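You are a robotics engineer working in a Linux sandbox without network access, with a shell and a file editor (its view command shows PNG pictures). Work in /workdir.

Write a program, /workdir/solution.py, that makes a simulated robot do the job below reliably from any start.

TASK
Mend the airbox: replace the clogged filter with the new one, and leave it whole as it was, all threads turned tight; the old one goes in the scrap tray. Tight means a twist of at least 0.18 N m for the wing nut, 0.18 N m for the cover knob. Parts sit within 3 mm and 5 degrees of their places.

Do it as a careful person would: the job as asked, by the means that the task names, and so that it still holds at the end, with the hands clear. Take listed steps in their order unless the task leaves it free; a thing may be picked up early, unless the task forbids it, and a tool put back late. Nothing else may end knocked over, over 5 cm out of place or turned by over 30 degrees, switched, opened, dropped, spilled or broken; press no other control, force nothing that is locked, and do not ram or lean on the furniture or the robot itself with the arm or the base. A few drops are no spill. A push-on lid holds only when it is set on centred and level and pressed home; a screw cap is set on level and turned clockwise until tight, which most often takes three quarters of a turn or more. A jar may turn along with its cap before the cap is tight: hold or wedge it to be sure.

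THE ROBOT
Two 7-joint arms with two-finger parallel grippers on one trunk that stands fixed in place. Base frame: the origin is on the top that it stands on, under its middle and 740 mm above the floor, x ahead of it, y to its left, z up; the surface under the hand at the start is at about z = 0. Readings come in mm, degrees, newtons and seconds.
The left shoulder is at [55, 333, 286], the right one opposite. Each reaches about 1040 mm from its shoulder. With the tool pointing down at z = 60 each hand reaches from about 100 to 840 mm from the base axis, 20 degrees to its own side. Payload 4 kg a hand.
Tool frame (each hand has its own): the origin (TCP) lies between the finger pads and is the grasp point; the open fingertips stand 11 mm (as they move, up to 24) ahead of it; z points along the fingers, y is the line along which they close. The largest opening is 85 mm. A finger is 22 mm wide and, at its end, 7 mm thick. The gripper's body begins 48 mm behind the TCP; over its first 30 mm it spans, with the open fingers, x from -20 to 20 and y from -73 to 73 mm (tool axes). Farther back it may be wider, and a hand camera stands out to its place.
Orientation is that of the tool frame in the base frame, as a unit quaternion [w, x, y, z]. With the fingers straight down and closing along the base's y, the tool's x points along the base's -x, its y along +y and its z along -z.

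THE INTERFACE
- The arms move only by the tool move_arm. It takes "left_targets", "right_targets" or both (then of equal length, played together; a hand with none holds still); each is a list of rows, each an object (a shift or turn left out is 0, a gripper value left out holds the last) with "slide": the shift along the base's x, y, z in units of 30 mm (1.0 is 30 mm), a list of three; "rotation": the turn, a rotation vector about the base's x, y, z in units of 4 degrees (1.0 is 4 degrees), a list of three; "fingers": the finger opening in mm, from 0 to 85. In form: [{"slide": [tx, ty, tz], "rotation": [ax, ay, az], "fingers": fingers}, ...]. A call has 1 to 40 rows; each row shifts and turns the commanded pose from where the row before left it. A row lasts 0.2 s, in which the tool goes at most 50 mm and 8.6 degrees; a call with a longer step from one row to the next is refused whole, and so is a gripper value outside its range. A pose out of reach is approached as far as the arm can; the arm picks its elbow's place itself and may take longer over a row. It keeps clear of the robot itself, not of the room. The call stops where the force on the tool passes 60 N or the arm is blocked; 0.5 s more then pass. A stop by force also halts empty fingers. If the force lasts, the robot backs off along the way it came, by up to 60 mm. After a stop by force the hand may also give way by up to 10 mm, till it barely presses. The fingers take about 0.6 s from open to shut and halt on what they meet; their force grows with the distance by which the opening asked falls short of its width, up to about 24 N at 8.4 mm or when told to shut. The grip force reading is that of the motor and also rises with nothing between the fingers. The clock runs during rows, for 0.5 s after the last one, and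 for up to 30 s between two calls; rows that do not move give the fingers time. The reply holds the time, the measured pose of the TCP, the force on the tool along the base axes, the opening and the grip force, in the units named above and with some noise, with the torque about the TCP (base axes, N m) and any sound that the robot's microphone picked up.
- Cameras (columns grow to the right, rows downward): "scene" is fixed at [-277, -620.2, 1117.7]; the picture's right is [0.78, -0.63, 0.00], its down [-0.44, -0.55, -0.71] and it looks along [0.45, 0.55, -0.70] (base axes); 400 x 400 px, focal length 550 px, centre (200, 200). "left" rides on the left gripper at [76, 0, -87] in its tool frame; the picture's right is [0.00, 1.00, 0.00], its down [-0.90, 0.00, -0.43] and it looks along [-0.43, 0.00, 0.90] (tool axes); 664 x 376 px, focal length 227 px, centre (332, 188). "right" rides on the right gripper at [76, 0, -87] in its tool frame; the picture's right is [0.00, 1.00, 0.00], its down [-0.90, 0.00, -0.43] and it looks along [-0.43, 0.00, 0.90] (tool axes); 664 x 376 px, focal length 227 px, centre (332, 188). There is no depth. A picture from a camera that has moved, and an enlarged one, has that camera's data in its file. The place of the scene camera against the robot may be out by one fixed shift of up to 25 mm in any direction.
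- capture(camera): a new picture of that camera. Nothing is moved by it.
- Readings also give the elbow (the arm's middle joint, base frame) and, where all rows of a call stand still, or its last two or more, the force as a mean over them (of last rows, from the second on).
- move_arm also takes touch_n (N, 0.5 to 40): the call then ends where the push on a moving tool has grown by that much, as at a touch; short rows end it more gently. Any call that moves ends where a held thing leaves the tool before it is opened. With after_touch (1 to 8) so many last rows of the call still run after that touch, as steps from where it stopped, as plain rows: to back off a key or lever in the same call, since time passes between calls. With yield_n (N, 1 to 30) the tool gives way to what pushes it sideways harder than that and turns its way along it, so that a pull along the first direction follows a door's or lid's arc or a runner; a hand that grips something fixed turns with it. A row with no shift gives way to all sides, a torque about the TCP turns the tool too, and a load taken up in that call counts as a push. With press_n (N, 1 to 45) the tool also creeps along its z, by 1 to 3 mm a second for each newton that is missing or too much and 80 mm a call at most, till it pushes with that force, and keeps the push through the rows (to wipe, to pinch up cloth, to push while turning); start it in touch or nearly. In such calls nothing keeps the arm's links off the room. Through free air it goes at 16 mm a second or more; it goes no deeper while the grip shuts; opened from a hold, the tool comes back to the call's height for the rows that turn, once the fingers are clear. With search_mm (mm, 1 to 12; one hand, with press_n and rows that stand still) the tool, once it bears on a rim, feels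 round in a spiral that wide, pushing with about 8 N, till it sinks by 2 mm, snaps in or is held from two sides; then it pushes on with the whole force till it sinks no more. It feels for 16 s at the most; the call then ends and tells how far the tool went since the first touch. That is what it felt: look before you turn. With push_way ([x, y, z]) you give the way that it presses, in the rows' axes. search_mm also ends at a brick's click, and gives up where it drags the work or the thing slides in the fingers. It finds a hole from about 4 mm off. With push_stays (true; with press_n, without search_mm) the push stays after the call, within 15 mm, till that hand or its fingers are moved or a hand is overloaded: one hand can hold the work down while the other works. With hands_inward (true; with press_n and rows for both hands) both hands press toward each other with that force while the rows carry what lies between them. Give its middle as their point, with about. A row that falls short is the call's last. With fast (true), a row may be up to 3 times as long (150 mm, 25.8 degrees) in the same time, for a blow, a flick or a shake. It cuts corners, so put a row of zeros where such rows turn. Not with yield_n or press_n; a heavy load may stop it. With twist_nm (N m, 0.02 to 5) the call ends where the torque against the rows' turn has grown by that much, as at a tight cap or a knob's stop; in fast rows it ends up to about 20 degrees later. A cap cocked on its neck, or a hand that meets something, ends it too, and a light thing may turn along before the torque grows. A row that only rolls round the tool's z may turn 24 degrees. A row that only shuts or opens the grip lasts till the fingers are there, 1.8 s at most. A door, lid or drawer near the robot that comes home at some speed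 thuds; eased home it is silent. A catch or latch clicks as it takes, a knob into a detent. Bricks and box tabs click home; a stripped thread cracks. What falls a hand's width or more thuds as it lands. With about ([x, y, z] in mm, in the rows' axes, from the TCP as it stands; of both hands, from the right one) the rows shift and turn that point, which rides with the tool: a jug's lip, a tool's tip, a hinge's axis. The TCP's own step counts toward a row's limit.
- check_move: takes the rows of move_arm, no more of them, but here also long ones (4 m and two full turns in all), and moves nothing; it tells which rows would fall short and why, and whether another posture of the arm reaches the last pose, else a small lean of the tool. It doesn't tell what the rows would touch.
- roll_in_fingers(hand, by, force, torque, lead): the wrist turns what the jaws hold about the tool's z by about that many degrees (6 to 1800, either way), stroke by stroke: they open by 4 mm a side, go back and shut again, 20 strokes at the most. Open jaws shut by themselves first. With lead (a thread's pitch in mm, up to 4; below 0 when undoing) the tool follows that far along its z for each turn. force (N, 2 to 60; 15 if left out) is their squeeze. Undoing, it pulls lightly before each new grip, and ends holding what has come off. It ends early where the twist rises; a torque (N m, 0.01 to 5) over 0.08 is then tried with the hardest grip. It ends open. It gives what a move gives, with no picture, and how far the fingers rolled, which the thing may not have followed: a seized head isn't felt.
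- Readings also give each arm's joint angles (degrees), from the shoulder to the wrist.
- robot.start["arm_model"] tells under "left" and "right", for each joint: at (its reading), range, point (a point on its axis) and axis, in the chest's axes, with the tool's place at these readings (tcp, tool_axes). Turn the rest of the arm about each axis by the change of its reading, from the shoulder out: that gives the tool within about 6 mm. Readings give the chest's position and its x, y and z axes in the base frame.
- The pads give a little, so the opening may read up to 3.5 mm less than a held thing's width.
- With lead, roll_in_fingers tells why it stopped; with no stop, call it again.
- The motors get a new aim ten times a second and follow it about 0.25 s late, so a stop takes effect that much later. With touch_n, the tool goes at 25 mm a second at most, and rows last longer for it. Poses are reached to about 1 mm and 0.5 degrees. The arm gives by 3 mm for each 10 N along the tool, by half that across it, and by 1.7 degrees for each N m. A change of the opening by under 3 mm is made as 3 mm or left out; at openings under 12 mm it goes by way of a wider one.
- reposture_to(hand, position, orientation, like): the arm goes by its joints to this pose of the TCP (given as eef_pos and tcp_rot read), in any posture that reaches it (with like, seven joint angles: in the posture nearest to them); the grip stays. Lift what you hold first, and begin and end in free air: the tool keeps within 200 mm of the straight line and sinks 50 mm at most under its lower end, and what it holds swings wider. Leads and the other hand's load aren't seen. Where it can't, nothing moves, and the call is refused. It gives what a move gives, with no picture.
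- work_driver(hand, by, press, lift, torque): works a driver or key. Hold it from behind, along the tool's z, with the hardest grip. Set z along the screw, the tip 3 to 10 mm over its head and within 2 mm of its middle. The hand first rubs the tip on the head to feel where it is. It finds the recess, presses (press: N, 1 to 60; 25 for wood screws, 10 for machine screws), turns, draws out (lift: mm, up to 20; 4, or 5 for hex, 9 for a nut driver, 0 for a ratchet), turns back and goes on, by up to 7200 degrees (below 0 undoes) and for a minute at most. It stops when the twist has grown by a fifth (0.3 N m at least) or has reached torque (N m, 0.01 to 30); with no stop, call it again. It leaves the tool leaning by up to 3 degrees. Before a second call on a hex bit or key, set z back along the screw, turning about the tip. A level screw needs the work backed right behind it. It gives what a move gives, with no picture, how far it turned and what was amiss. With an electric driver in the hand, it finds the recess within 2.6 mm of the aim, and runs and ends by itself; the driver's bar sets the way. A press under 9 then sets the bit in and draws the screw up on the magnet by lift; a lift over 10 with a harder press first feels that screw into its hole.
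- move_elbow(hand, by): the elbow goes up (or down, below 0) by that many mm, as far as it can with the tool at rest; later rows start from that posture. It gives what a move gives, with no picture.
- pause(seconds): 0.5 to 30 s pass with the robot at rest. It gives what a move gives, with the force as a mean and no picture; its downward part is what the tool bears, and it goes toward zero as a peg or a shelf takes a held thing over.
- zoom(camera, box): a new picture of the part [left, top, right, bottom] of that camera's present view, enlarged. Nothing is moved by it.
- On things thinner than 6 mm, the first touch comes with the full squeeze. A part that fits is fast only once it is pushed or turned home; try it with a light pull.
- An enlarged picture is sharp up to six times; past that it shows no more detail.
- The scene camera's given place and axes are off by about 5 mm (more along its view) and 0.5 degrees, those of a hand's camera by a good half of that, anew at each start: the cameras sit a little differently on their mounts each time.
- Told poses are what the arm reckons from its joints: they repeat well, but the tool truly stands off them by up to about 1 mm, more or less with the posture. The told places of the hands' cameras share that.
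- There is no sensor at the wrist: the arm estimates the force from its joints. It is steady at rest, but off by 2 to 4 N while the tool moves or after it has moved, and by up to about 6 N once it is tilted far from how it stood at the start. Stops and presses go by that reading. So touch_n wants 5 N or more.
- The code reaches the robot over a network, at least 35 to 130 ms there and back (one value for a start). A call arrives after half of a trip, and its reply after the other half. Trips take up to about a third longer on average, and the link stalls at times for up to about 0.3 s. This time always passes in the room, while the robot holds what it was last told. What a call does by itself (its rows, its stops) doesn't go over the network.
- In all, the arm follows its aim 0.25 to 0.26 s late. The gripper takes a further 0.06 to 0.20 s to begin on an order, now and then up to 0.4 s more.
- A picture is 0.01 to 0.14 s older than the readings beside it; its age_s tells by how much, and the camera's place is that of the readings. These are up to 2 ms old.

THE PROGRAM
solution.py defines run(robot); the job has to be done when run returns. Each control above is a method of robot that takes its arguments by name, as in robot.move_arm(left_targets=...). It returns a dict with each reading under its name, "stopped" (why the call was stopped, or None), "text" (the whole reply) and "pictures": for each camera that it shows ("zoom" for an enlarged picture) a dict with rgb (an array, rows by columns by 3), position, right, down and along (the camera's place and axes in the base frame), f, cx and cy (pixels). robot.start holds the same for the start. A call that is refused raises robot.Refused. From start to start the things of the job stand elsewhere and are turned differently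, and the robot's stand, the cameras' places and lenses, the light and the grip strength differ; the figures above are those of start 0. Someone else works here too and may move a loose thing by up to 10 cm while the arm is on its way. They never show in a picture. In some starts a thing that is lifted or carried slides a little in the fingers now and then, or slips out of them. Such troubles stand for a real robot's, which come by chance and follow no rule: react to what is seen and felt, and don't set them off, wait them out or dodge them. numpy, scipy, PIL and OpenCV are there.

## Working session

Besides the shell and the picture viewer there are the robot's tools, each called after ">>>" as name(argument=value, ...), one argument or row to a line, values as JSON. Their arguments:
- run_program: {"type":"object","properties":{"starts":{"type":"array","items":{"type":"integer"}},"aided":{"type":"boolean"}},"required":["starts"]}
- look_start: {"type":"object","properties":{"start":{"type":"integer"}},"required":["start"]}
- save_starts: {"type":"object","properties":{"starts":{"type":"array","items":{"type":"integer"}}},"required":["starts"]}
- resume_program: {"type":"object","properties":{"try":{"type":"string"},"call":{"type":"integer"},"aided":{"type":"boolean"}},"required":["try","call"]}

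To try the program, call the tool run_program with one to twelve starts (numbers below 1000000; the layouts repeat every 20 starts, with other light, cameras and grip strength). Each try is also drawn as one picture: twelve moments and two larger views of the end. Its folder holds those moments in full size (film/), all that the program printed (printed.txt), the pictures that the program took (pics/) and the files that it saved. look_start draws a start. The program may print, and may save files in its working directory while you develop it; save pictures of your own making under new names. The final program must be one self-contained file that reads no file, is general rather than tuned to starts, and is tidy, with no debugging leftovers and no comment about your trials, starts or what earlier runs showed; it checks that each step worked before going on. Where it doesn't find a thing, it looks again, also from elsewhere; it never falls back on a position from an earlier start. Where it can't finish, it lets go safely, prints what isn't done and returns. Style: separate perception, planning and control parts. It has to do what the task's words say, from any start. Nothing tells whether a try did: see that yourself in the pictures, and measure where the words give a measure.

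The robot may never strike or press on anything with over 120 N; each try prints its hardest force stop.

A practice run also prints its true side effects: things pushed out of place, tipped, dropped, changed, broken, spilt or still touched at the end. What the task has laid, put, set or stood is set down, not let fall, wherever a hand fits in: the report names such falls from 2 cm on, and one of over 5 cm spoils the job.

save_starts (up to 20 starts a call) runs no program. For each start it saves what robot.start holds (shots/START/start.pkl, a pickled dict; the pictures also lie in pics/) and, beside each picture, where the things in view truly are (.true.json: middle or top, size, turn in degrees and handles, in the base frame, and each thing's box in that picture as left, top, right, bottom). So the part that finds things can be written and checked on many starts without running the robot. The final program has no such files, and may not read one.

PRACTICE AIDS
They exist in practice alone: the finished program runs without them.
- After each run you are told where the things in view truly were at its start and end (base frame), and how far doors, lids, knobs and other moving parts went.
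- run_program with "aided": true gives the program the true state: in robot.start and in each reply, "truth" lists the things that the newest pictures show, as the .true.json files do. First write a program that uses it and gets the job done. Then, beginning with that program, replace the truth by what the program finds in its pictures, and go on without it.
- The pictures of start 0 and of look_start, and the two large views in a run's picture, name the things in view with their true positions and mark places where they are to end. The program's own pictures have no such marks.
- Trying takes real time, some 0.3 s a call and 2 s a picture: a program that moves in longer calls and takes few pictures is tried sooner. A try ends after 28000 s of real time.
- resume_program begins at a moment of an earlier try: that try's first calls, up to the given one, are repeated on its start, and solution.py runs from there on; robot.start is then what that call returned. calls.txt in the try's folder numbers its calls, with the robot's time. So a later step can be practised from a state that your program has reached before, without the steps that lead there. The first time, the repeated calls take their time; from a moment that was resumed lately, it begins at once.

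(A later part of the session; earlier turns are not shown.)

```bash
cd /workdir/runs; sed -n 36,130p 015_start1/log.txt | cut -c1-190
```

```text
#38 t54 r take_off>take_from_stud>unscrew>regrip>grasp>close>fingers 3 [150.2  49.6 153.6] yaw 162 w 34.4 F [1.4 0.9 4.8] Mz 0.04 J [105.  39. -20. -74.] 
#39 t57 r take_off>take_from_stud>unscrew>roll 9 [149.5  49.9 154.4] yaw -18 w 34.4 F [ 1.3 -0.1  0.5] Mz 0.17 J [ 30. -88.  58.  28.] 
#40 t58 r take_off>take_from_stud>unscrew>let_go_and_look>release>fingers 3 [149.5  50.  154.3] yaw -18 w 54.0 F [2.1 0.7 0.6] Mz 0.21 J [ 30. -88.  58.  28.] 
   v020 recognise take_off>take_from_stud>unscrew>let_go_and_look>see_on_stud cover knob met [0.64, 0.64, 0.64] [149.81  50.19 124.48] tilt 0.0 spin 18 col 0.89 T [150.0, 50.0, 136.0] [125.0
   v020 on_axis take_off>take_from_stud>unscrew>let_go_and_look>see_on_stud cover knob met [0.59] [150.16  49.96 123.93] tilt 0.0 spin 18 col 0.89 T [150.0, 50.0, 136.0] [125.0, 148.0] 90.0 
#42 t61 r take_off>take_from_stud>unscrew>regrip>roll 10 [149.   49.9 155.3] yaw 161 w 54.0 F [ 1.4 -0.9 -0.8] Mz -0.18 J [112.  50. -27. -68.] 
#43 t62 r take_off>take_from_stud>unscrew>regrip>move 1 [150.2  49.5 153.9] yaw 161 w 54.0 F [ 1.1 -0.5 -0.6] Mz 0.1 J [112.  50. -26. -68.] 
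#44 t63 r take_off>take_from_stud>unscrew>regrip>close>fingers 3 [150.3  49.5 154. ] yaw 161 w 34.4 F [ 1.2 -0.7 -0.4] Mz 0.07 J [112.  50. -26. -68.] 
#45 t66 r take_off>take_from_stud>unscrew>roll 9 [149.4  49.8 154.4] yaw -18 w 34.4 F [-1.1  0.8  0.4] Mz -0.18 J [ 30. -80.  53.  33.] 
#46 t68 r take_off>take_from_stud>unscrew>let_go_and_look>release>fingers 3 [149.9  49.7 154.7] yaw -18 w 54.0 F [2.2 1.8 0.5] Mz 0.08 J [ 30. -80.  53.  33.] 
   v021 recognise take_off>take_from_stud>unscrew>let_go_and_look>see_on_stud cover knob met [0.66, 0.66, 0.66] [149.99  50.13 125.03] tilt 0.0 spin 18 col 0.89 T [150.0, 50.0, 137.0] [125.0
   v021 on_axis take_off>take_from_stud>unscrew>let_go_and_look>see_on_stud cover knob met [0.62] [150.17  49.96 124.73] tilt 0.0 spin 18 col 0.90 T [150.0, 50.0, 137.0] [125.0, 148.0] -89.0
#48 t70 r take_off>take_from_stud>unscrew>regrip>roll 9 [149.3  49.5 154.5] yaw 162 w 54.0 F [ 0.5 -0.4  1.1] Mz -0.02 J [112.  49. -26. -67.] 
#49 t71 r take_off>take_from_stud>unscrew>regrip>move 1 [149.8  49.5 155.3] yaw 162 w 54.0 F [ 0.8 -0.2  0.7] Mz 0.15 J [112.  49. -26. -67.] 
#50 t73 r take_off>take_from_stud>unscrew>regrip>close>fingers 3 [149.9  49.7 155.4] yaw 162 w 34.4 F [1.2 0.8 1.1] Mz 0.02 J [112.  49. -26. -67.] 
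#51 t75 r take_off>take_from_stud>unscrew>roll 9 [149.7  49.9 156.2] yaw -18 w 34.4 F [-3.2  0.1  1. ] Mz -0.07 J [ 30. -80.  53.  34.] 
#52 t77 r take_off>take_from_stud>unscrew>let_go_and_look>release>fingers 3 [149.7  49.9 156.2] yaw -18 w 54.0 F [1.3 0.2 0.3] Mz 0.08 J [ 30. -80.  52.  33.] 
   v022 recognise take_off>take_from_stud>unscrew>let_go_and_look>see_on_stud cover knob met [0.67, 0.67, 0.67] [149.85  49.82 125.68] tilt 0.0 spin 18 col 0.90 T [150.0, 50.0, 137.0] [126.0
   v022 on_axis take_off>take_from_stud>unscrew>let_go_and_look>see_on_stud cover knob met [0.54] [150.16  49.93 125.35] tilt 0.0 spin 19 col 0.90 T [150.0, 50.0, 137.0] [126.0, 149.0] 91.0 
#54 t80 r take_off>take_from_stud>unscrew>regrip>roll 9 [149.7  50.1 156.7] yaw 162 w 54.0 F [ 1.6  1.  -0.3] Mz -0.16 J [112.  50. -26. -67.] 
#55 t80 r take_off>take_from_stud>unscrew>regrip>move 1 [150.2  49.9 156.4] yaw 163 w 54.0 F [ 1.6  1.1 -0.6] Mz -0.14 J [112.  49. -26. -67.] 
#56 t82 r take_off>take_from_stud>unscrew>regrip>close>fingers 3 [150.1  49.7 156.5] yaw 163 w 34.4 F [1.7 0.4 2.8] Mz -0.19 J [112.  49. -26. -67.] 
#57 t84 r take_off>take_from_stud>unscrew>roll 9 [149.6  49.9 157.1] yaw -17 w 34.4 F [-0.4  1.1  0.1] Mz -0.09 J [ 30. -80.  52.  34.] 
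#58 t86 r take_off>take_from_stud>unscrew>let_go_and_look>release>fingers 3 [149.6  49.9 157.1] yaw -17 w 54.0 F [0.6 2.2 0.6] Mz -0.13 J [ 30. -80.  52.  34.] 
   v023 recognise take_off>take_from_stud>unscrew>let_go_and_look>see_on_stud cover knob met [0.67, 0.67, 0.67] [149.87  50.1  126.03] tilt 0.0 spin 19 col 0.90 T [150.0, 50.0, 138.0] [126.0
   v023 on_axis take_off>take_from_stud>unscrew>let_go_and_look>see_on_stud cover knob met [0.64] [150.16  49.96 125.6 ] tilt 0.0 spin 18 col 0.90 T [150.0, 50.0, 138.0] [126.0, 149.0] -89.0
#60 t89 r take_off>take_from_stud>unscrew>regrip>roll 10 [149.8  50.3 156.3] yaw 162 w 54.0 F [0.5 1.3 0.2] Mz 0.06 J [118.  59. -32. -61.] 
#61 t90 r take_off>take_from_stud>unscrew>regrip>move 1 [149.8  50.3 156.4] yaw 162 w 54.0 F [0.7 1.3 0.6] Mz -0.01 J [118.  59. -32. -61.] 
#62 t91 r take_off>take_from_stud>unscrew>regrip>close>fingers 3 [149.7  49.8 156.6] yaw 162 w 34.4 F [-0.3 -0.2  0.5] Mz 0.15 J [118.  59. -32. -61.] 
#63 t94 r take_off>take_from_stud>unscrew>roll 9 [150.   49.6 157.1] yaw -18 w 34.4 F [-3.7  0.5 -1.4] Mz 0.04 J [ 31. -73.  46.  40.] 
#64 t95 r take_off>take_from_stud>unscrew>let_go_and_look>release>fingers 3 [150.2  49.6 156.9] yaw -18 w 54.0 F [ 0.5  2.1 -1.1] Mz 0.12 J [ 32. -72.  46.  40.] 
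   v024 recognise take_off>take_from_stud>unscrew>let_go_and_look>see_on_stud cover knob met [0.69, 0.69, 0.69] [149.84  50.1  126.5 ] tilt 0.0 spin 19 col 0.90 T [150.0, 50.0, 138.0] [127.0
   v024 on_axis take_off>take_from_stud>unscrew>let_go_and_look>see_on_stud cover knob met [0.64] [150.16  49.95 126.04] tilt 0.0 spin 19 col 0.90 T [150.0, 50.0, 138.0] [127.0, 150.0] 91.0 
#66 t98 r take_off>take_from_stud>unscrew>regrip>roll 9 [149.1  50.  157.6] yaw 162 w 54.0 F [-1.   1.4 -0.1] Mz 0.01 J [118.  59. -32. -61.] 
#67 t99 r take_off>take_from_stud>unscrew>regrip>move 1 [149.5  49.7 157.3] yaw 163 w 54.0 F [-0.4  1.4 -0.1] Mz -0.1 J [117.  59. -32. -61.] 
#68 t100 r take_off>take_from_stud>unscrew>regrip>close>fingers 3 [149.5  49.7 157.5] yaw 163 w 34.4 F [-0.2  1.4  0.3] Mz -0.12 J [117.  59. -32. -61.] 
#69 t103 r take_off>take_from_stud>unscrew>roll 9 [150.2  49.6 158. ] yaw -17 w 34.4 F [-2.7  1.  -0.2] Mz 0.03 J [ 32. -73.  46.  40.] 
#70 t104 r take_off>take_from_stud>unscrew>let_go_and_look>release>fingers 3 [150.2  49.6 157.9] yaw -17 w 54.0 F [ 0.7  1.7 -0.4] Mz -0.03 J [ 32. -73.  46.  40.] 
   v025 recognise take_off>take_from_stud>unscrew>let_go_and_look>see_on_stud cover knob met [0.69, 0.69, 0.69] [150.    50.06 127.22] tilt 0.0 spin 19 col 0.90 T [150.0, 50.0, 139.0] [127.0
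   v025 on_axis take_off>take_from_stud>unscrew>let_go_and_look>see_on_stud cover knob met [0.68] [150.16  49.96 126.96] tilt 0.0 spin 19 col 0.90 T [150.0, 50.0, 139.0] [127.0, 150.0] -89.0
#72 t107 r take_off>take_from_stud>unscrew>regrip>roll 9 [150.   50.  157.8] yaw 163 w 54.0 F [ 0.5 -0.6  1. ] Mz 0.15 J [118.  59. -32. -61.] 
#73 t108 r take_off>take_from_stud>unscrew>regrip>move 1 [150.3  49.7 157.6] yaw 163 w 54.0 F [ 0.4 -0.4  0.8] Mz 0.16 J [117.  59. -32. -61.] 
#74 t110 r take_off>take_from_stud>unscrew>regrip>close>fingers 3 [150.2  49.6 157.7] yaw 163 w 34.4 F [ 0.2 -1.3  1.7] Mz 0.09 J [117.  59. -31. -61.] 
#75 t112 r take_off>take_from_stud>unscrew>roll 9 [149.5  49.9 158.3] yaw -17 w 34.4 F [-4.2  0.1 -0.4] Mz -0.08 J [ 31. -73.  46.  41.] 
#76 t114 r take_off>take_from_stud>unscrew>let_go_and_look>release>fingers 3 [149.6  49.9 158.3] yaw -16 w 54.0 F [1.4 0.5 0.2] Mz -0.1 J [ 31. -73.  46.  41.] 
   v026 recognise take_off>take_from_stud>unscrew>let_go_and_look>see_on_stud cover knob met [0.69, 0.69, 0.69] [149.94  49.9  127.47] tilt 0.0 spin 20 col 0.90 T [150.0, 50.0, 139.0] [128.0
   v026 on_axis take_off>take_from_stud>unscrew>let_go_and_look>see_on_stud cover knob met [0.65] [150.16  49.93 127.21] tilt 0.0 spin 21 col 0.90 T [150.0, 50.0, 139.0] [128.0, 151.0] 93.0 
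#78 t117 r take_off>take_from_stud>unscrew>regrip>roll 9 [149.5  49.8 159.3] yaw 164 w 54.0 F [ 1.   1.2 -0.9] Mz 0.07 J [117.  58. -31. -60.] 
#79 t118 r take_off>take_from_stud>unscrew>regrip>move 1 [150.1  50.  158. ] yaw 164 w 54.0 F [1.5 1.2 0.1] Mz 0.03 J [117.  58. -31. -60.] 
#80 t120 r take_off>take_from_stud>unscrew>regrip>close>fingers 3 [150.1  49.8 158.1] yaw 164 w 34.4 F [1.2 1.  0.7] Mz 0.01 J [117.  58. -31. -60.] 
#81 t122 r take_off>take_from_stud>unscrew>roll 9 [149.8  49.9 158.5] yaw -15 w 34.4 F [-3.2 -0.7 -0.5] Mz -0.04 J [ 31. -74.  47.  42.] 
#82 t123 r take_off>take_from_stud>unscrew>is_caught>rise 1 [149.8  49.9 158.6] yaw -15 w 34.4 F [-3.5  0.5 -5.6] Mz 0.02 J [ 31. -74.  47.  42.] 
#83 t124 r take_off>take_from_stud>unscrew>is_caught>rise 1 [149.8  49.9 158.5] yaw -15 w 34.4 F [-3.5 -0.8 -0.4] Mz 0.03 J [ 31. -74.  47.  42.] 
#84 t126 r take_off>take_from_stud>unscrew>let_go_and_look>release>fingers 3 [149.8  49.8 158.5] yaw -15 w 54.0 F [ 0.9  0.8 -0.5] Mz 0.06 J [ 31. -73.  47.  42.] 
   v027 recognise take_off>take_from_stud>unscrew>let_go_and_look>see_on_stud cover knob met [0.69, 0.69, 0.69] [150.04  49.95 128.08] tilt 0.0 spin 22 col 0.90 T [150.0, 50.0, 140.0] [128.0
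   v027 on_axis take_off>take_from_stud>unscrew>let_go_and_look>see_on_stud cover knob met [0.69] [150.16  49.94 127.93] tilt 0.0 spin 22 col 0.90 T [150.0, 50.0, 140.0] [128.0, 151.0] -86.0
#86 t129 r take_off>take_from_stud>unscrew>regrip>roll 9 [149.9  50.4 159. ] yaw 165 w 54.0 F [ 1.5  1.1 -0.5] Mz 0.04 J [117.  58. -31. -59.] 
#87 t130 r take_off>take_from_stud>unscrew>regrip>move 1 [149.6  50.1 159.6] yaw 165 w 54.0 F [ 1.6  0.7 -0.4] Mz -0.12 J [117.  58. -30. -59.] 
#88 t131 r take_off>take_from_stud>unscrew>regrip>close>fingers 3 [149.5  49.9 159.7] yaw 165 w 34.4 F [-0.4 -0.9  0.4] Mz -0.18 J [117.  58. -30. -59.] 
#89 t134 r take_off>take_from_stud>unscrew>roll 9 [150.1  49.8 160.4] yaw -14 w 34.4 F [-1.9  0.3  0.6] Mz -0.08 J [ 31. -74.  47.  43.] 
#90 t135 r take_off>take_from_stud>unscrew>is_caught>rise 1 [150.1  49.8 160.4] yaw -14 w 34.4 F [-2.   2.1 -7. ] Mz -0.06 J [ 31. -74.  47.  43.] 
#91 t136 r take_off>take_from_stud>unscrew>is_caught>rise 1 [150.1  49.8 160.4] yaw -14 w 34.4 F [-1.7  0.2  0.5] Mz -0.04 J [ 31. -74.  47.  43.] 
#92 t137 r take_off>take_from_stud>unscrew>let_go_and_look>release>fingers 3 [150.1  49.8 160.4] yaw -15 w 54.0 F [1.6 0.8 0.7] Mz 0.07 J [ 31. -74.  46.  43.] 
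   v028 recognise take_off>take_from_stud>unscrew>let_go_and_look>see_on_stud cover knob met [0.69, 0.69, 0.69] [149.9   50.07 128.37] tilt 0.0 spin 22 col 0.90 T [150.0, 50.0, 140.0] [129.0
   v028 on_axis take_off>take_from_stud>unscrew>let_go_and_look>see_on_stud cover knob met [0.66] [150.16  49.96 127.99] tilt 0.0 spin 22 col 0.90 T [150.0, 50.0, 140.0] [129.0, 152.0] 94.0 
#94 t140 r take_off>take_from_stud>unscrew>regrip>roll 9 [149.4  50.1 160.4] yaw 165 w 54.0 F [1.1 0.4 0.1] Mz 0.04 J [117.  58. -30. -59.] 
#95 t141 r take_off>take_from_stud>unscrew>regrip>move 1 [149.9  50.3 159.2] yaw 166 w 54.0 F [1.  0.6 0.7] Mz 0.04 J [117.  58. -30. -59.] 
#96 t142 r take_off>take_from_stud>unscrew>regrip>close>fingers 3 [149.8  50.  159.3] yaw 166 w 34.4 F [-1.2 -1.5  1.1] Mz 0.1 J [117.  58. -30. -59.] 
#97 t145 r take_off>take_from_stud>unscrew>roll 9 [149.6  49.7 159.9] yaw -14 w 34.4 F [-2.5  0.4  0.8] Mz 0.04 J [ 31. -74.  47.  43.] 
#98 t146 r take_off>take_from_stud>unscrew>is_caught>rise 1 [149.6  49.7 159.9] yaw -14 w 34.4 F [-2.5  2.4 -6. ] Mz 0.1 J [ 31. -74.  47.  43.] 
#99 t147 r take_off>take_from_stud>unscrew>is_caught>rise 1 [149.6  49.7 159.9] yaw -14 w 34.4 F [-2.3  0.7  0.5] Mz 0.1 J [ 31. -74.  47.  43.] 
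#100 t148 r take_off>take_from_stud>unscrew>let_go_and_look>release>fingers 3 [150.1  49.9 160.1] yaw -14 w 54.0 F [0.9 1.4 0.4] Mz -0.04 J [ 31. -74.  47.  43.] 
   v029 recognise take_off>take_from_stud>unscrew>let_go_and_look>see_on_stud cover knob met [0.69, 0.69, 0.69] [149.87  50.19 128.89] tilt 0.0 spin 22 col 0.90 T [150.0, 50.0, 141.0] [129.0
   v029 on_axis take_off>take_from_stud>unscrew>let_go_and_look>see_on_stud cover knob met [0.61] [150.17  49.97 128.41] tilt 0.0 spin 22 col 0.90 T [150.0, 50.0, 141.0] [129.0, 152.0] -86.0
#102 t151 r take_off>take_from_stud>unscrew>regrip>roll 10 [150.   50.  160.8] yaw 165 w 54.0 F [0.9 1.8 0.9] Mz 0.12 J [122.  67. -36. -53.] 
#103 t152 r take_off>take_from_stud>unscrew>regrip>move 1 [150.4  49.9 159.4] yaw 166 w 54.0 F [1.7 1.4 1.1] Mz -0.12 J [122.  67. -36. -53.] 
#104 t154 r take_off>take_from_stud>unscrew>regrip>close>fingers 3 [150.6  49.6 159.6] yaw 166 w 34.4 F [ 1.4 -0.3  1.5] Mz -0.07 J [121.  67. -37. -53.] 
#105 t156 r take_off>take_from_stud>unscrew>roll 9 [149.3  50.  160.2] yaw -14 w 34.4 F [-4.4 -0.5 -0.7] Mz -0.05 J [ 34. -66.  40.  50.] 
#106 t157 r take_off>take_from_stud>unscrew>is_caught>rise 1 [149.3  50.  160.2] yaw -14 w 34.4 F [-4.3  1.4 -8.2] Mz -0.07 J [ 34. -66.  40.  50.] 
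#107 t158 r take_off>take_from_stud>unscrew>is_caught>rise 1 [149.3  50.  160.2] yaw -14 w 34.4 F [-4.2  0.2 -0.8] Mz -0.08 J [ 34. -66.  40.  50.] 
#108 t160 r take_off>take_from_stud>unscrew>let_go_and_look>release>fingers 3 [149.3  50.  160.3] yaw -14 w 54.0 F [ 0.8  0.7 -1.1] Mz -0.21 J [ 34. -66.  40.  50.] 
   v030 recognise take_off>take_from_stud>unscrew>let_go_and_look>see_on_stud cover knob met [0.7, 0.7, 0.7] [149.86  50.31 129.78] tilt 0.0 spin 23 col 0.90 T [150.0, 50.0, 141.0] [130.0, 1
   v030 on_axis take_off>take_from_stud>unscrew>let_go_and_look>see_on_stud cover knob met [0.52] [150.17  49.97 129.25] tilt 0.0 spin 23 col 0.90 T [150.0, 50.0, 141.0] [130.0, 153.0] 96.0 
#110 t163 r take_off>take_from_stud>unscrew>regrip>roll 9 [150.3  50.3 160.6] yaw 166 w 54.0 F [ 1.1 -0.1  1.3] Mz 0.05 J [122.  67. -36. -52.] 
#111 t164 r take_off>take_from_stud>unscrew>regrip>move 1 [150.5  49.8 160.9] yaw 166 w 54.0 F [0.9 0.1 1.7] Mz -0.05 J [122.  67. -36. -52.] 
#112 t165 r take_off>take_from_stud>unscrew>regrip>close>fingers 3 [150.4  49.7 160.9] yaw 166 w 34.8 F [ 0.8 -0.6  2.3] Mz -0.06 J [122.  67. -36. -52.] 
#113 t168 r take_off>take_from_stud>unscrew>roll 9 [149.8  49.8 162.2] yaw -13 w 34.8 F [-0.7  0.5 -0.9] Mz -0.08 J [ 33. -66.  40.  51.] 
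#114 t169 r take_off>take_from_stud>unscrew>is_caught>rise 1 [150.3  50.1 165. ] yaw -13 w 34.8 F [ 0.6  2.7 -1.4] Mz -0.04 J [ 34. -66.  40.  51.] 
#115 t170 r take_off>take_from_stud>unscrew>is_caught>rise 1 [149.7  50.2 161.5] yaw -13 w 34.8 F [0.4 1.6 2.8] Mz -0.09 J [ 34. -66.  40.  50.] 
#116 t171 r take_off>take_from_stud>rise 2 [150.2  49.7 167.5] yaw -13 w 34.8 F [0.9 2.  0.1] Mz -0.18 J [ 34. -66.  40.  51.] 
#117 t171 r take_off>take_from_stud>rise 1 [150.5  50.2 177.7] yaw -13 w 34.8 F [0.5 1.7 0.2] Mz -0.03 J [ 33. -67.  38.  52.] 
#118 t172 r take_off>park>travel>rise 1 [150.1  50.2 177.5] yaw -13 w 34.8 F [ 0.5  1.6 -0.2] Mz -0.03 J [ 33. -67.  38.  52.] 
#119 t174 r take_off>park>travel>move 8 [280.1  11.1 177.1] yaw -73 w 34.8 F [1.5 1.9 0.3] Mz 0.08 J [ 22. -51.  28.  22.] 
#120 t176 r take_off>park>lower_onto>rise 6 [279.3  10.7  62.2] yaw -73 w 34.8 F [0.4 1.4 0.7] Mz 0.05 J [ 30. -41.  40.  12.] 
#121 t179 r take_off>park>lower_onto>feel_down>rise 9 [279.5  10.8  31.7] yaw -73 w 34.8 F [-0.7  0.4  0.9] Mz 0.01 J [ 32. -37.  44.   9.] stopped in row 9 (right hand): the force on the to
```

```bash
cd /workdir/runs; for k in 5 6; do grep -n -B6 -A9 "PRINT.*slipped" 015_start$k/log.txt | grep -v let_go | cut -c1-230; echo; done; grep -h "leant\|thud\|crack\|sound" 015_*/log.txt | cut -c1-300; echo; grep -n "slip_on\|start_thread" 015_start6/log.txt | cut -c1-220
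```

```text
588-   v080 recognise put_on>locate>see_on_table cover met [0.56] [159.89  -9.89  -0.19] tilt 0.0 spin 0 col 0.92 T [160.0, -10.0, 44.0] [0.0, 88.0] -90.0 0 0.2s
589-   v080 on_level put_on>locate>see_on_table cover met [0.55] [159.83  -9.86  -0.  ] tilt 0.0 spin 0 col 0.92 T [160.0, -10.0, 44.0] [0.0, 88.0] -90.0 0 0.0s
590-#529 t805 r put_on>take_from_table>grasp>move 1 [159.8 -10.1 134. ] yaw -30 w 76.0 F [ 0.5 -1.1 -1.5] Mz 0.09 J [ 21. -88.  59.  14.] 
591-#530 t808 r put_on>take_from_table>grasp>feel_down>rise 11 [159.6  -9.7  92. ] yaw -30 w 76.0 F [ 0.6 -0.5 -1.3] Mz 0.1 J [ 24. -83.  65.  10.] 
592-#531 t809 r put_on>take_from_table>grasp>close>fingers 3 [159.6  -9.6  92.3] yaw -30 w 54.0 F [ 0.6 -0.4 -1.3] Mz 0.13 J [ 24. -83.  65.  10.] 
593-#532 t810 r put_on>take_from_table>rise 3 [159.8  -7.2 109.3] yaw -30 w 44.5 F [-0.4  1.6  9.8] Mz 0.03 J [ 23. -85.  63.  12.] 
594:PRINT put on the cover: it slipped out of the fingers
599-#537 t817 r put_on>locate>travel>move 2 [160.6  -6.6 137.3] yaw -30 w 76.9 F [1. 0. 0.] Mz -0.03 J [ 22. -88.  58.  15.] 
600-   v081 recognise put_on>locate>see_on_table cover met [0.59] [166.12   4.98  -0.23] tilt 0.0 spin -0 col 0.93 T [166.0, 4.0, 44.0] [0.0, 88.0] -90.0 0 0.2s
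601-   v081 on_level put_on>locate>see_on_table cover met [0.58] [166.04   5.01  -0.01] tilt 0.0 spin -0 col 0.93 T [166.0, 4.0, 44.0] [0.0, 88.0] -90.0 0 0.0s
602-#539 t818 r put_on>take_from_table>grasp>move 1 [165.9   5.3 138.1] yaw -30 w 76.9 F [ 0.7 -0.4 -1.4] Mz -0.06 J [ 22. -87.  58.  16.] 
603-#540 t822 r put_on>take_from_table>grasp>feel_down>rise 12 [165.8   5.1  92.8] yaw -30 w 76.9 F [ 0.7 -0.8 -1.3] Mz 0.06 J [ 25. -82.  65.  12.] 

332-#301 t494 r put_on>take_from_table>grasp>feel_down>rise 10 [360.  -70.3  50.6] yaw -60 w 82.1 F [ 0.4  0.6 -0.8] Mz 0.28 J [ 28. -18.  20.  59.] 
333-#302 t496 r put_on>take_from_table>grasp>close>fingers 3 [360.1 -70.3  50.9] yaw -60 w 57.6 F [ 0.2  0.5 -0.5] Mz 0.27 J [ 28. -18.  20.  59.] 
334-#303 t497 r put_on>take_from_table>rise 3 [360.3 -69.9  62.9] yaw -60 w 57.6 F [-0.7  0.5 -2.3] Mz 0.1 J [ 28. -19.  20.  60.] 
335-   v051 recognise put_on>slip_on>see_in_hand new filter met [0.55, 0.52, 0.32] [359.58 -69.16  12.36] tilt 0.3 spin -90 col 0.84 T [361.0, -69.0, 37.0] [12.0, 62.0] -81.0 0 0.3s
336-   v051 on_level put_on>slip_on>see_in_hand new filter met [0.54] [359.72 -69.45  12.  ] tilt 0.1 spin -90 col 0.84 T [361.0, -69.0, 37.0] [12.0, 62.0] -81.0 0 0.0s
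337-#305 t499 r put_on>slip_on>travel>rise 7 [360.3 -69.6 133.8] yaw -60 w 0.0 F [-1.   0.6 -1.1] Mz 0.1 J [ 24. -24.  15.  64.] stopped in row 4 (right hand): the held thing left the tool; the commanded pose is now the measured o
338:PRINT put on the new filter: it slipped out of the fingers
343-#310 t507 r put_on>locate>travel>move 3 [358.9 -69.2  95.9] yaw -60 w 82.5 F [ 0.3  1.9 -0.8] Mz 0.04 J [ 25. -22.  18.  61.] 
344-   v052 recognise put_on>locate>see_on_table new filter met [0.53] [360.75 -70.1   -0.23] tilt 0.0 spin -90 col 0.84 T [361.0, -69.0, 25.0] [0.0, 50.0] -81.0 0 0.1s
345-   v052 on_level put_on>locate>see_on_table new filter met [0.53] [360.72 -70.03  -0.01] tilt 0.0 spin -90 col 0.85 T [361.0, -69.0, 25.0] [0.0, 50.0] -81.0 0 0.0s
346-#312 t508 r put_on>take_from_table>grasp>move 1 [361.1 -70.4  96.4] yaw -60 w 82.5 F [ 0.3  2.1 -0.9] Mz 0.04 J [ 25. -22.  18.  62.] 
347-#313 t511 r put_on>take_from_table>grasp>feel_down>rise 12 [360.8 -70.4  50.8] yaw -60 w 82.5 F [-0.4  1.1 -0.8] Mz 0.0 J [ 28. -19.  21.  59.] 

#284 t460 l put_on>take_from_table>park>travel>move 17 [ 20.9 165.5 340.4] yaw 120 w 57.6 F [ 0.5 -0.3  0.5] Mz 0.11 J [ 41. -41. -10. -21.] the left upper arm leant on something, up to 27 N

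335:   v051 recognise put_on>slip_on>see_in_hand new filter met [0.55, 0.52, 0.32] [359.58 -69.16  12.36] tilt 0.3 spin -90 col 0.84 T [361.0, -69.0, 37.0] [12.0, 62.0] -81.0 0 0.3s
336:   v051 on_level put_on>slip_on>see_in_hand new filter met [0.54] [359.72 -69.45  12.  ] tilt 0.1 spin -90 col 0.84 T [361.0, -69.0, 37.0] [12.0, 62.0] -81.0 0 0.0s
337:#305 t499 r put_on>slip_on>travel>rise 7 [360.3 -69.6 133.8] yaw -60 w 0.0 F [-1.   0.6 -1.1] Mz 0.1 J [ 24. -24.  15.  64.] stopped in row 4 (right hand): the held thing left the tool; the commanded pose is now the 
350:   v053 recognise put_on>slip_on>see_in_hand new filter met [0.52, 0.52, 0.32] [360.64 -71.09  11.01] tilt 0.8 spin -90 col 0.83 T [361.0, -70.0, 37.0] [12.0, 62.0] -81.0 0 0.2s
351:   v053 on_level put_on>slip_on>see_in_hand new filter met [0.53] [360.15 -69.86  11.89] tilt 0.0 spin -90 col 0.84 T [361.0, -70.0, 37.0] [12.0, 62.0] -81.0 0 0.0s
352:#317 t516 r put_on>slip_on>travel>rise 7 [360.9 -69.9 195.7] yaw -60 w 57.6 F [ 0.5  0.2 -1.1] Mz 0.0 J [ 20. -27.  12.  67.] 
353:#318 t520 r put_on>slip_on>travel>move 14 [282.9 210.7 194.4] yaw -22 w 57.6 F [ 0.5  0.  -1.5] Mz 0.15 J [ 52. -33.  24.  75.] 
354:   v054 recognise put_on>slip_on>see_in_hand new filter met [0.54, 0.58, 0.29] [282.04 210.75 143.95] tilt 0.7 spin -52 col 0.86 T [282.0, 212.0, 169.0] [144.0, 194.0] -43.0 0 0.2s
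355:   v054 on_level put_on>slip_on>see_in_hand new filter met [0.52] [281.55 211.03 143.4 ] tilt 0.1 spin -52 col 0.86 T [282.0, 212.0, 169.0] [144.0, 194.0] -43.0 0 0.0s
356:#320 t521 r put_on>slip_on>move 1 [283.2 211.7 194.9] yaw -22 w 57.6 F [-0.2  0.5 -1.9] Mz 0.19 J [ 52. -33.  24.  75.] 
357:#321 t522 r put_on>slip_on>move 1 [283.4 211.2 193. ] yaw -22 w 57.6 F [ 0.1  0.5 -2.2] Mz 0.17 J [ 52. -33.  24.  75.] 
358:#322 t529 r put_on>slip_on>feel_down>rise 28 [283.3 211.1  86.9] yaw -22 w 57.6 F [ 0.3 -0.1 -1.2] Mz 0.06 J [ 52. -31.  28.  72.] stopped in row 28 (right hand): the force on the tool changed by as much as was asked
359:#323 t530 r put_on>slip_on>feel_down>rise 1 [283.2 211.3  86.9] yaw -22 w 57.6 F [-0.3 -0.9  2.2] Mz 0.1 J [ 52. -31.  28.  72.] 
360:#324 t530 r put_on>slip_on>feel_down>rise 1 [283.3 211.4  86.9] yaw -22 w 57.6 F [ 0.2 -0.5  1.1] Mz 0.08 J [ 52. -31.  28.  72.] 
361:   v055 recognise put_on>slip_on>see_in_hand new filter met [0.51, 0.52, 0.41] [283.5  210.79  35.05] tilt 0.8 spin -52 col 0.86 T [283.0, 212.0, 61.0] [36.0, 86.0] -43.0 0 0.2s
362:   v055 on_level put_on>slip_on>see_in_hand new filter met [0.42] [282.58 211.53  35.9 ] tilt 0.2 spin -52 col 0.86 T [283.0, 212.0, 61.0] [36.0, 86.0] -43.0 0 0.0s
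377:   v058 recognise put_on>slip_on>see_in_hand retainer met [0.63, 0.62, 0.63] [ 60.86 169.48  11.76] tilt 0.4 spin -0 col 0.95 T [61.0, 170.0, 18.0] [12.0, 23.0] -135.0 0 0.2s
378:   v058 on_level put_on>slip_on>see_in_hand retainer met [0.62] [ 60.63 169.66  12.2 ] tilt 0.0 spin -0 col 0.95 T [61.0, 170.0, 18.0] [12.0, 23.0] -135.0 0 0.0s
379:#339 t549 r put_on>slip_on>travel>rise 6 [ 60.3 169.9 172.1] yaw -30 w 24.0 F [ 0.6  1.  -2.1] Mz -0.05 J [ 70. -33.  22.  42.] 
380:#340 t552 r put_on>slip_on>travel>move 11 [282.7 211.4 171. ] yaw -30 w 24.0 F [-2.1  0.3 -2.8] Mz 0.15 J [ 53. -31.  24.  67.] 
381:   v059 recognise put_on>slip_on>see_in_hand retainer met [0.72, 0.72, 0.72] [282.89 210.95 142.22] tilt 0.6 spin -0 col 0.95 T [283.0, 212.0, 148.0] [143.0, 154.0] -135.0 0 0.2s
382:   v059 on_level put_on>slip_on>see_in_hand retainer met [0.69] [282.56 211.17 142.79] tilt 0.2 spin -0 col 0.95 T [283.0, 212.0, 148.0] [143.0, 154.0] -135.0 0 0.0s
383:#342 t553 r put_on>slip_on>move 1 [282.7 211.4 170.6] yaw -30 w 24.0 F [-1.1  0.1 -2.2] Mz 0.14 J [ 53. -31.  24.  67.] 
384:#343 t554 r put_on>slip_on>move 1 [282.7 211.3 169.3] yaw -30 w 24.0 F [-0.9  0.3 -2. ] Mz 0.15 J [ 53. -31.  24.  67.] 
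385:#344 t558 r put_on>slip_on>feel_down>rise 15 [282.6 212.1 113.9] yaw -30 w 24.0 F [-0.6 -0.3  2.6] Mz 0.16 J [ 53. -30.  26.  66.] 
386:#345 t559 r put_on>slip_on>feel_down>rise 1 [282.7 212.2 113.9] yaw -30 w 24.0 F [-1.5 -2.7  7.5] Mz 0.15 J [ 53. -30.  26.  66.] 
387:#346 t560 r put_on>slip_on>feel_down>rise 2 [282.7 212.2 113.9] yaw -30 w 24.0 F [-0.4  0.3 -0.5] Mz 0.16 J [ 53. -30.  26.  66.] 
388:   v060 recognise put_on>slip_on>see_in_hand retainer met [0.62, 0.62, 0.62] [282.75 211.71  85.4 ] tilt 0.4 spin -0 col 0.94 T [283.0, 213.0, 92.0] [86.0, 97.0] -135.0 0 0.1s
389:   v060 on_level put_on>slip_on>see_in_hand retainer met [0.63] [282.66 211.85  85.69] tilt 0.1 spin -0 col 0.94 T [283.0, 213.0, 92.0] [86.0, 97.0] -135.0 0 0.0s
404:   v063 recognise put_on>slip_on>see_in_hand wing nut met [0.69, 0.69, 0.69] [219.05 329.84  12.06] tilt 0.2 spin 101 col 1.00 T [219.0, 331.0, 22.0] [12.0, 31.0] -78.0 0 0.3s
405:   v063 on_level put_on>slip_on>see_in_hand wing nut met [0.69] [218.95 330.19  12.5 ] tilt 0.0 spin 101 col 1.00 T [219.0, 331.0, 22.0] [12.0, 31.0] -78.0 0 0.0s
406:#361 t579 r put_on>slip_on>travel>rise 7 [218.6 330.5 171.3] yaw -78 w 14.7 F [ 0.6  0.3 -0.7] Mz 0.09 J [ 72. -18.  16.  20.] 
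407:#362 t582 r put_on>slip_on>travel>move 8 [282.5 211.7 170.8] yaw -22 w 14.7 F [-0.6 -0.4 -1.4] Mz -0.02 J [ 53. -31.  24.  75.] 
408:   v064 recognise put_on>slip_on>see_in_hand wing nut met [0.68, 0.68, 0.36] [282.75 211.4  143.82] tilt 0.2 spin 158 col 0.86 T [283.0, 212.0, 154.0] [144.0, 163.0] -22.0 0 0.3s
409:   v064 on_level put_on>slip_on>see_in_hand wing nut met [0.68] [282.45 211.54 144.2 ] tilt 0.1 spin 158 col 0.85 T [283.0, 212.0, 154.0] [144.0, 163.0] -22.0 0 0.0s
410:#364 t583 r put_on>slip_on>move 1 [282.3 212.  170.5] yaw -22 w 14.7 F [-0.7 -0.4 -1.3] Mz -0.02 J [ 53. -31.  24.  75.] 
411:#365 t584 r put_on>slip_on>move 1 [282.4 212.1 169.6] yaw -22 w 14.7 F [-0.9 -0.7 -1.3] Mz 0.02 J [ 53. -31.  24.  75.] 
412:#366 t587 r put_on>slip_on>feel_down>rise 11 [282.  211.8 131.1] yaw -22 w 14.7 F [ 0.  -1.7  3.1] Mz -0.01 J [ 53. -30.  25.  74.] 
413:#367 t588 r put_on>slip_on>feel_down>rise 1 [282.  211.8 131.1] yaw -22 w 14.7 F [ 0.  -2.7  7. ] Mz 0.01 J [ 53. -30.  25.  74.] 
414:#368 t588 r put_on>slip_on>feel_down>rise 2 [282.  211.9 131.1] yaw -22 w 14.7 F [-0.4 -2.2  0.1] Mz -0.01 J [ 53. -30.  25.  74.] 
415:   v065 recognise put_on>slip_on>see_in_hand wing nut met [0.56, 0.57, 0.56] [282.37 211.36 104.49] tilt 0.3 spin 156 col 0.75 T [283.0, 212.0, 114.0] [104.0, 123.0] -24.0 0 0.3s
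416:   v065 on_level put_on>slip_on>see_in_hand wing nut met [0.56] [282.44 211.35 104.5 ] tilt 0.1 spin 156 col 0.76 T [283.0, 212.0, 114.0] [104.0, 123.0] -24.0 0 0.0s
417:#370 t590 r put_on>start_thread>rise 1 [282.  211.9 131.1] yaw -22 w 14.7 F [ 0.5 -0.7  1.3] Mz 0.0 J [ 53. -30.  25.  74.] 
418:#371 t596 r put_on>start_thread 23 [283.3 211.4 130.7] yaw 158 w 14.7 F [ 0.3 -2.7  3.2] Mz 0.17 J [ 74.  12. -10. -83.] 
419:#372 t597 r put_on>start_thread>rise 1 [283.4 211.3 130.7] yaw 158 w 14.7 F [ 1.  -2.2  0.7] Mz 0.17 J [ 74.  12. -10. -83.] 
420:#373 t598 r put_on>start_thread>is_caught>rise 1 [283.4 211.3 130.8] yaw 158 w 14.7 F [ 2.3 -0.6 -4.2] Mz 0.14 J [ 74.  12. -10. -83.] 
421:#374 t598 r put_on>start_thread>is_caught>rise 1 [283.4 211.3 130.7] yaw 158 w 14.7 F [ 1.5 -2.1  0.5] Mz 0.15 J [ 74.  12. -10. -83.] 
422:#375 t600 r put_on>start_thread>let_go_and_look>release>fingers 3 [282.5 211.9 130.6] yaw 158 w 45.5 F [-0.2 -0.1 -0.4] Mz 0.13 J [ 74.  12. -10. -83.] 
423:   v066 recognise put_on>start_thread>let_go_and_look>see_on_stud wing nut met [0.66, 0.66, 0.65] [282.78 211.32 103.82] tilt 0.0 spin 156 col 0.68 T [283.0, 212.0, 113.0] [104.0, 123.0] 156.0 0 0.4s
424:   v066 on_axis put_on>start_thread>let_go_and_look>see_on_stud wing nut met [0.64] [282.28 211.52 103.09] tilt 0.0 spin 156 col 0.68 T [283.0, 212.0, 113.0] [104.0, 123.0] 156.0 0 0.0s
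599:   v080 recognise put_on>slip_on>see_in_hand cover met [0.69, 0.69, 0.69] [279.85  29.03  11.98] tilt 0.3 spin 0 col 0.93 T [280.0, 30.0, 56.0] [12.0, 100.0] -135.0 0 0.3s
600:   v080 on_level put_on>slip_on>see_in_hand cover met [0.5] [279.74  29.62  12.67] tilt 0.2 spin 0 col 0.91 T [280.0, 30.0, 56.0] [12.0, 100.0] -135.0 0 0.0s
601:#538 t839 r put_on>slip_on>travel>rise 7 [279.   29.2 236.9] yaw -45 w 53.9 F [-0.6  0.3 -0.7] Mz 0.0 J [ 13. -84.  46.  33.] 
602:#539 t842 r put_on>slip_on>travel>move 9 [282.1 212.1 236.1] yaw -45 w 53.9 F [-1.2  0.8 -1.1] Mz 0.14 J [ 43. -71.  53.  38.] 
603:   v081 recognise put_on>slip_on>see_in_hand cover met [0.71, 0.71, 0.71] [282.06 210.99 144.09] tilt 0.2 spin 0 col 0.74 T [282.0, 212.0, 188.0] [144.0, 232.0] -135.0 0 0.3s
604:   v081 on_level put_on>slip_on>see_in_hand cover met [0.66] [282.04 211.36 144.16] tilt 0.1 spin 0 col 0.74 T [282.0, 212.0, 188.0] [144.0, 232.0] -135.0 0 0.0s
605:#541 t843 r put_on>slip_on>move 1 [282.6 212.5 236.5] yaw -45 w 53.9 F [-1.2  1.3 -1. ] Mz 0.06 J [ 43. -71.  52.  39.] 
606:#542 t844 r put_on>slip_on>move 1 [282.6 212.8 235.1] yaw -45 w 53.9 F [-1.4  1.4 -1.1] Mz 0.1 J [ 43. -71.  53.  39.] 
607:#543 t851 r put_on>slip_on>feel_down>rise 28 [282.5 212.5 127.8] yaw -45 w 53.9 F [-1.9  0.1  0.2] Mz 0.14 J [ 41. -67.  57.  34.] stopped in row 28 (right hand): the force on the tool changed by as much as was asked
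608:#544 t852 r put_on>slip_on>feel_down>rise 1 [282.5 212.5 127.8] yaw -45 w 53.9 F [-1.7 -0.5  3.4] Mz 0.06 J [ 41. -67.  57.  34.] 
609:#545 t852 r put_on>slip_on>feel_down>rise 1 [282.5 212.5 127.8] yaw -45 w 53.9 F [-1.8  0.2  0.6] Mz 0.14 J [ 41. -67.  57.  34.] 
610:   v082 recognise put_on>slip_on>see_in_hand cover met [0.67, 0.67, 0.67] [282.19 211.8   35.98] tilt 0.2 spin 0 col 0.90 T [283.0, 213.0, 80.0] [36.0, 124.0] -135.0 0 0.3s
611:   v082 on_level put_on>slip_on>see_in_hand cover met [0.65] [282.3  211.91  35.87] tilt 0.0 spin 0 col 0.89 T [283.0, 213.0, 80.0] [36.0, 124.0] -135.0 0 0.0s
626:   v085 recognise put_on>slip_on>see_in_hand cover knob met [0.56, 0.56, 0.56] [159.91 130.04  11.49] tilt 0.4 spin 8 col 0.98 T [160.0, 131.0, 24.0] [12.0, 35.0] -136.0 0 0.4s
627:   v085 on_level put_on>slip_on>see_in_hand cover knob met [0.5] [159.17 130.27  12.39] tilt 0.1 spin 8 col 0.98 T [160.0, 131.0, 24.0] [12.0, 35.0] -136.0 0 0.0s
628:#560 t870 r put_on>slip_on>travel>rise 6 [159.8 129.7 174.6] yaw -28 w 34.3 F [-0.7  0.5  0. ] Mz 0.04 J [ 39. -76.  52.  30.] 
629:#561 t872 r put_on>slip_on>travel>move 7 [283.6 212.5 173.4] yaw -22 w 34.3 F [ 0.1  0.1 -1.2] Mz 0.03 J [ 41. -72.  57.  57.] 
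630:   v086 recognise put_on>slip_on>see_in_hand cover knob met [0.63, 0.63, 0.63] [283.6  211.92 143.22] tilt 0.6 spin 14 col 0.89 T [284.0, 213.0, 155.0] [144.0, 167.0] -130.0 1 0.4s
631:   v086 on_level put_on>slip_on>see_in_hand cover knob met [0.6] [283.21 211.98 143.58] tilt 0.2 spin 13 col 0.89 T [284.0, 213.0, 155.0] [144.0, 167.0] -130.0 1 0.0s
632:#563 t874 r put_on>slip_on>move 1 [283.5 212.1 173.9] yaw -22 w 34.3 F [-0.2 -0.1 -1.2] Mz 0.01 J [ 41. -72.  57.  57.] 
633:#564 t874 r put_on>slip_on>move 1 [282.4 212.5 172.5] yaw -22 w 34.3 F [-0.1  0.3 -0.8] Mz 0.04 J [ 41. -72.  57.  57.] 
634:#565 t876 r put_on>slip_on>feel_down>rise 4 [283.6 211.7 161.7] yaw -22 w 34.3 F [-0.1 -1.  -1.8] Mz 0.07 J [ 40. -72.  58.  57.] stopped in row 4 (right hand): the force on the tool changed by as much as was asked; 
635:#566 t877 r put_on>slip_on>feel_down>rise 1 [283.3 211.9 161.8] yaw -22 w 34.3 F [ 0.8 -2.7  1.8] Mz 0.06 J [ 41. -72.  58.  56.] 
636:#567 t878 r put_on>slip_on>feel_down>rise 1 [282.6 211.9 162. ] yaw -22 w 34.3 F [ 1.2 -1.5 -0.7] Mz 0.07 J [ 41. -72.  58.  56.] 
637:   v087 recognise put_on>slip_on>see_in_hand cover knob met [0.64, 0.64, 0.64] [282.45 211.88 131.96] tilt 0.5 spin 14 col 0.88 T [283.0, 213.0, 144.0] [132.0, 156.0] -130.0 1 0.4s
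638:   v087 on_level put_on>slip_on>see_in_hand cover knob met [0.63] [282.14 211.86 132.18] tilt 0.1 spin 14 col 0.88 T [283.0, 213.0, 144.0] [132.0, 156.0] -130.0 1 0.0s
639:#569 t879 r put_on>slip_on>rise 2 [282.8 211.6 166.5] yaw -22 w 34.3 F [ 0.1 -0.8 -2. ] Mz 0.03 J [ 40. -73.  58.  57.] 
640:#570 t880 r put_on>slip_on>move 1 [282.5 211.8 167.5] yaw -22 w 34.3 F [ 0.  -0.9 -1.9] Mz 0.02 J [ 41. -73.  58.  57.] 
641:#571 t881 r put_on>slip_on>move 1 [282.8 211.7 165.7] yaw -22 w 34.3 F [-0.2 -0.8 -2. ] Mz 0.13 J [ 40. -72.  58.  57.] 
642:#572 t882 r put_on>slip_on>feel_down>rise 3 [282.9 211.5 159.9] yaw -22 w 34.3 F [ 0.5 -0.1 -2.5] Mz 0.13 J [ 40. -72.  58.  57.] stopped in row 3 (right hand): the force on the tool changed by as much as was asked; 
643:#573 t883 r put_on>slip_on>feel_down>rise 1 [283.  211.7 159.4] yaw -22 w 34.3 F [ 0.4 -0.9 -1.5] Mz 0.15 J [ 40. -72.  58.  56.] 
644:#574 t884 r put_on>slip_on>feel_down>rise 1 [282.9 211.6 160.6] yaw -22 w 34.3 F [ 0.2  0.  -1.8] Mz 0.14 J [ 40. -72.  58.  57.] 
645:   v088 recognise put_on>slip_on>see_in_hand cover knob met [0.63, 0.64, 0.63] [282.67 211.33 130.53] tilt 0.2 spin 14 col 0.88 T [283.0, 212.0, 143.0] [131.0, 154.0] -130.0 0 0.4s
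646:   v088 on_level put_on>slip_on>see_in_hand cover knob met [0.61] [282.51 211.5  130.78] tilt 0.3 spin 14 col 0.88 T [283.0, 212.0, 143.0] [131.0, 154.0] -130.0 0 0.0s
647:#576 t886 r put_on>start_thread>rise 1 [283.  211.6 160.5] yaw -22 w 34.3 F [ 0.5  0.  -1.8] Mz 0.12 J [ 40. -72.  58.  57.] 
648:#577 t891 r put_on>start_thread 23 [282.5 211.7 158.9] yaw 158 w 34.3 F [ 0.5  1.5 -4.3] Mz 0.07 J [  51.  -37.   28. -108.] 
649:#578 t892 r put_on>start_thread>rise 1 [282.5 211.6 158.9] yaw 158 w 34.3 F [ 1.4  3.6 -6.1] Mz 0.06 J [  51.  -37.   28. -108.] 
650:#579 t892 r put_on>start_thread>is_caught>rise 1 [282.5 211.6 158.9] yaw 158 w 34.3 F [  2.    5.4 -10.6] Mz 0.04 J [  51.  -37.   28. -108.] 
651:#580 t893 r put_on>start_thread>is_caught>rise 1 [282.5 211.6 158.9] yaw 158 w 34.3 F [ 1.4  4.  -6. ] Mz 0.05 J [  51.  -37.   28. -108.] 
652:#581 t895 r put_on>start_thread>let_go_and_look>release>fingers 3 [282.5 211.7 158.9] yaw 158 w 54.3 F [-0.1  0.6 -1.1] Mz 0.06 J [  51.  -37.   28. -108.] 
653:   v089 recognise put_on>start_thread>let_go_and_look>see_on_stud cover knob met [0.63, 0.63, 0.63] [282.84 211.24 129.36] tilt 0.0 spin 14 col 0.99 T [283.0, 212.0, 141.0] [130.0, 153.0] 50.0 0 0.2s
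654:   v089 on_axis put_on>start_thread>let_go_and_look>see_on_stud cover knob met [0.55] [282.28 211.51 128.73] tilt 0.0 spin 14 col 0.99 T [283.0, 212.0, 141.0] [130.0, 153.0] 50.0 0 0.0s
```

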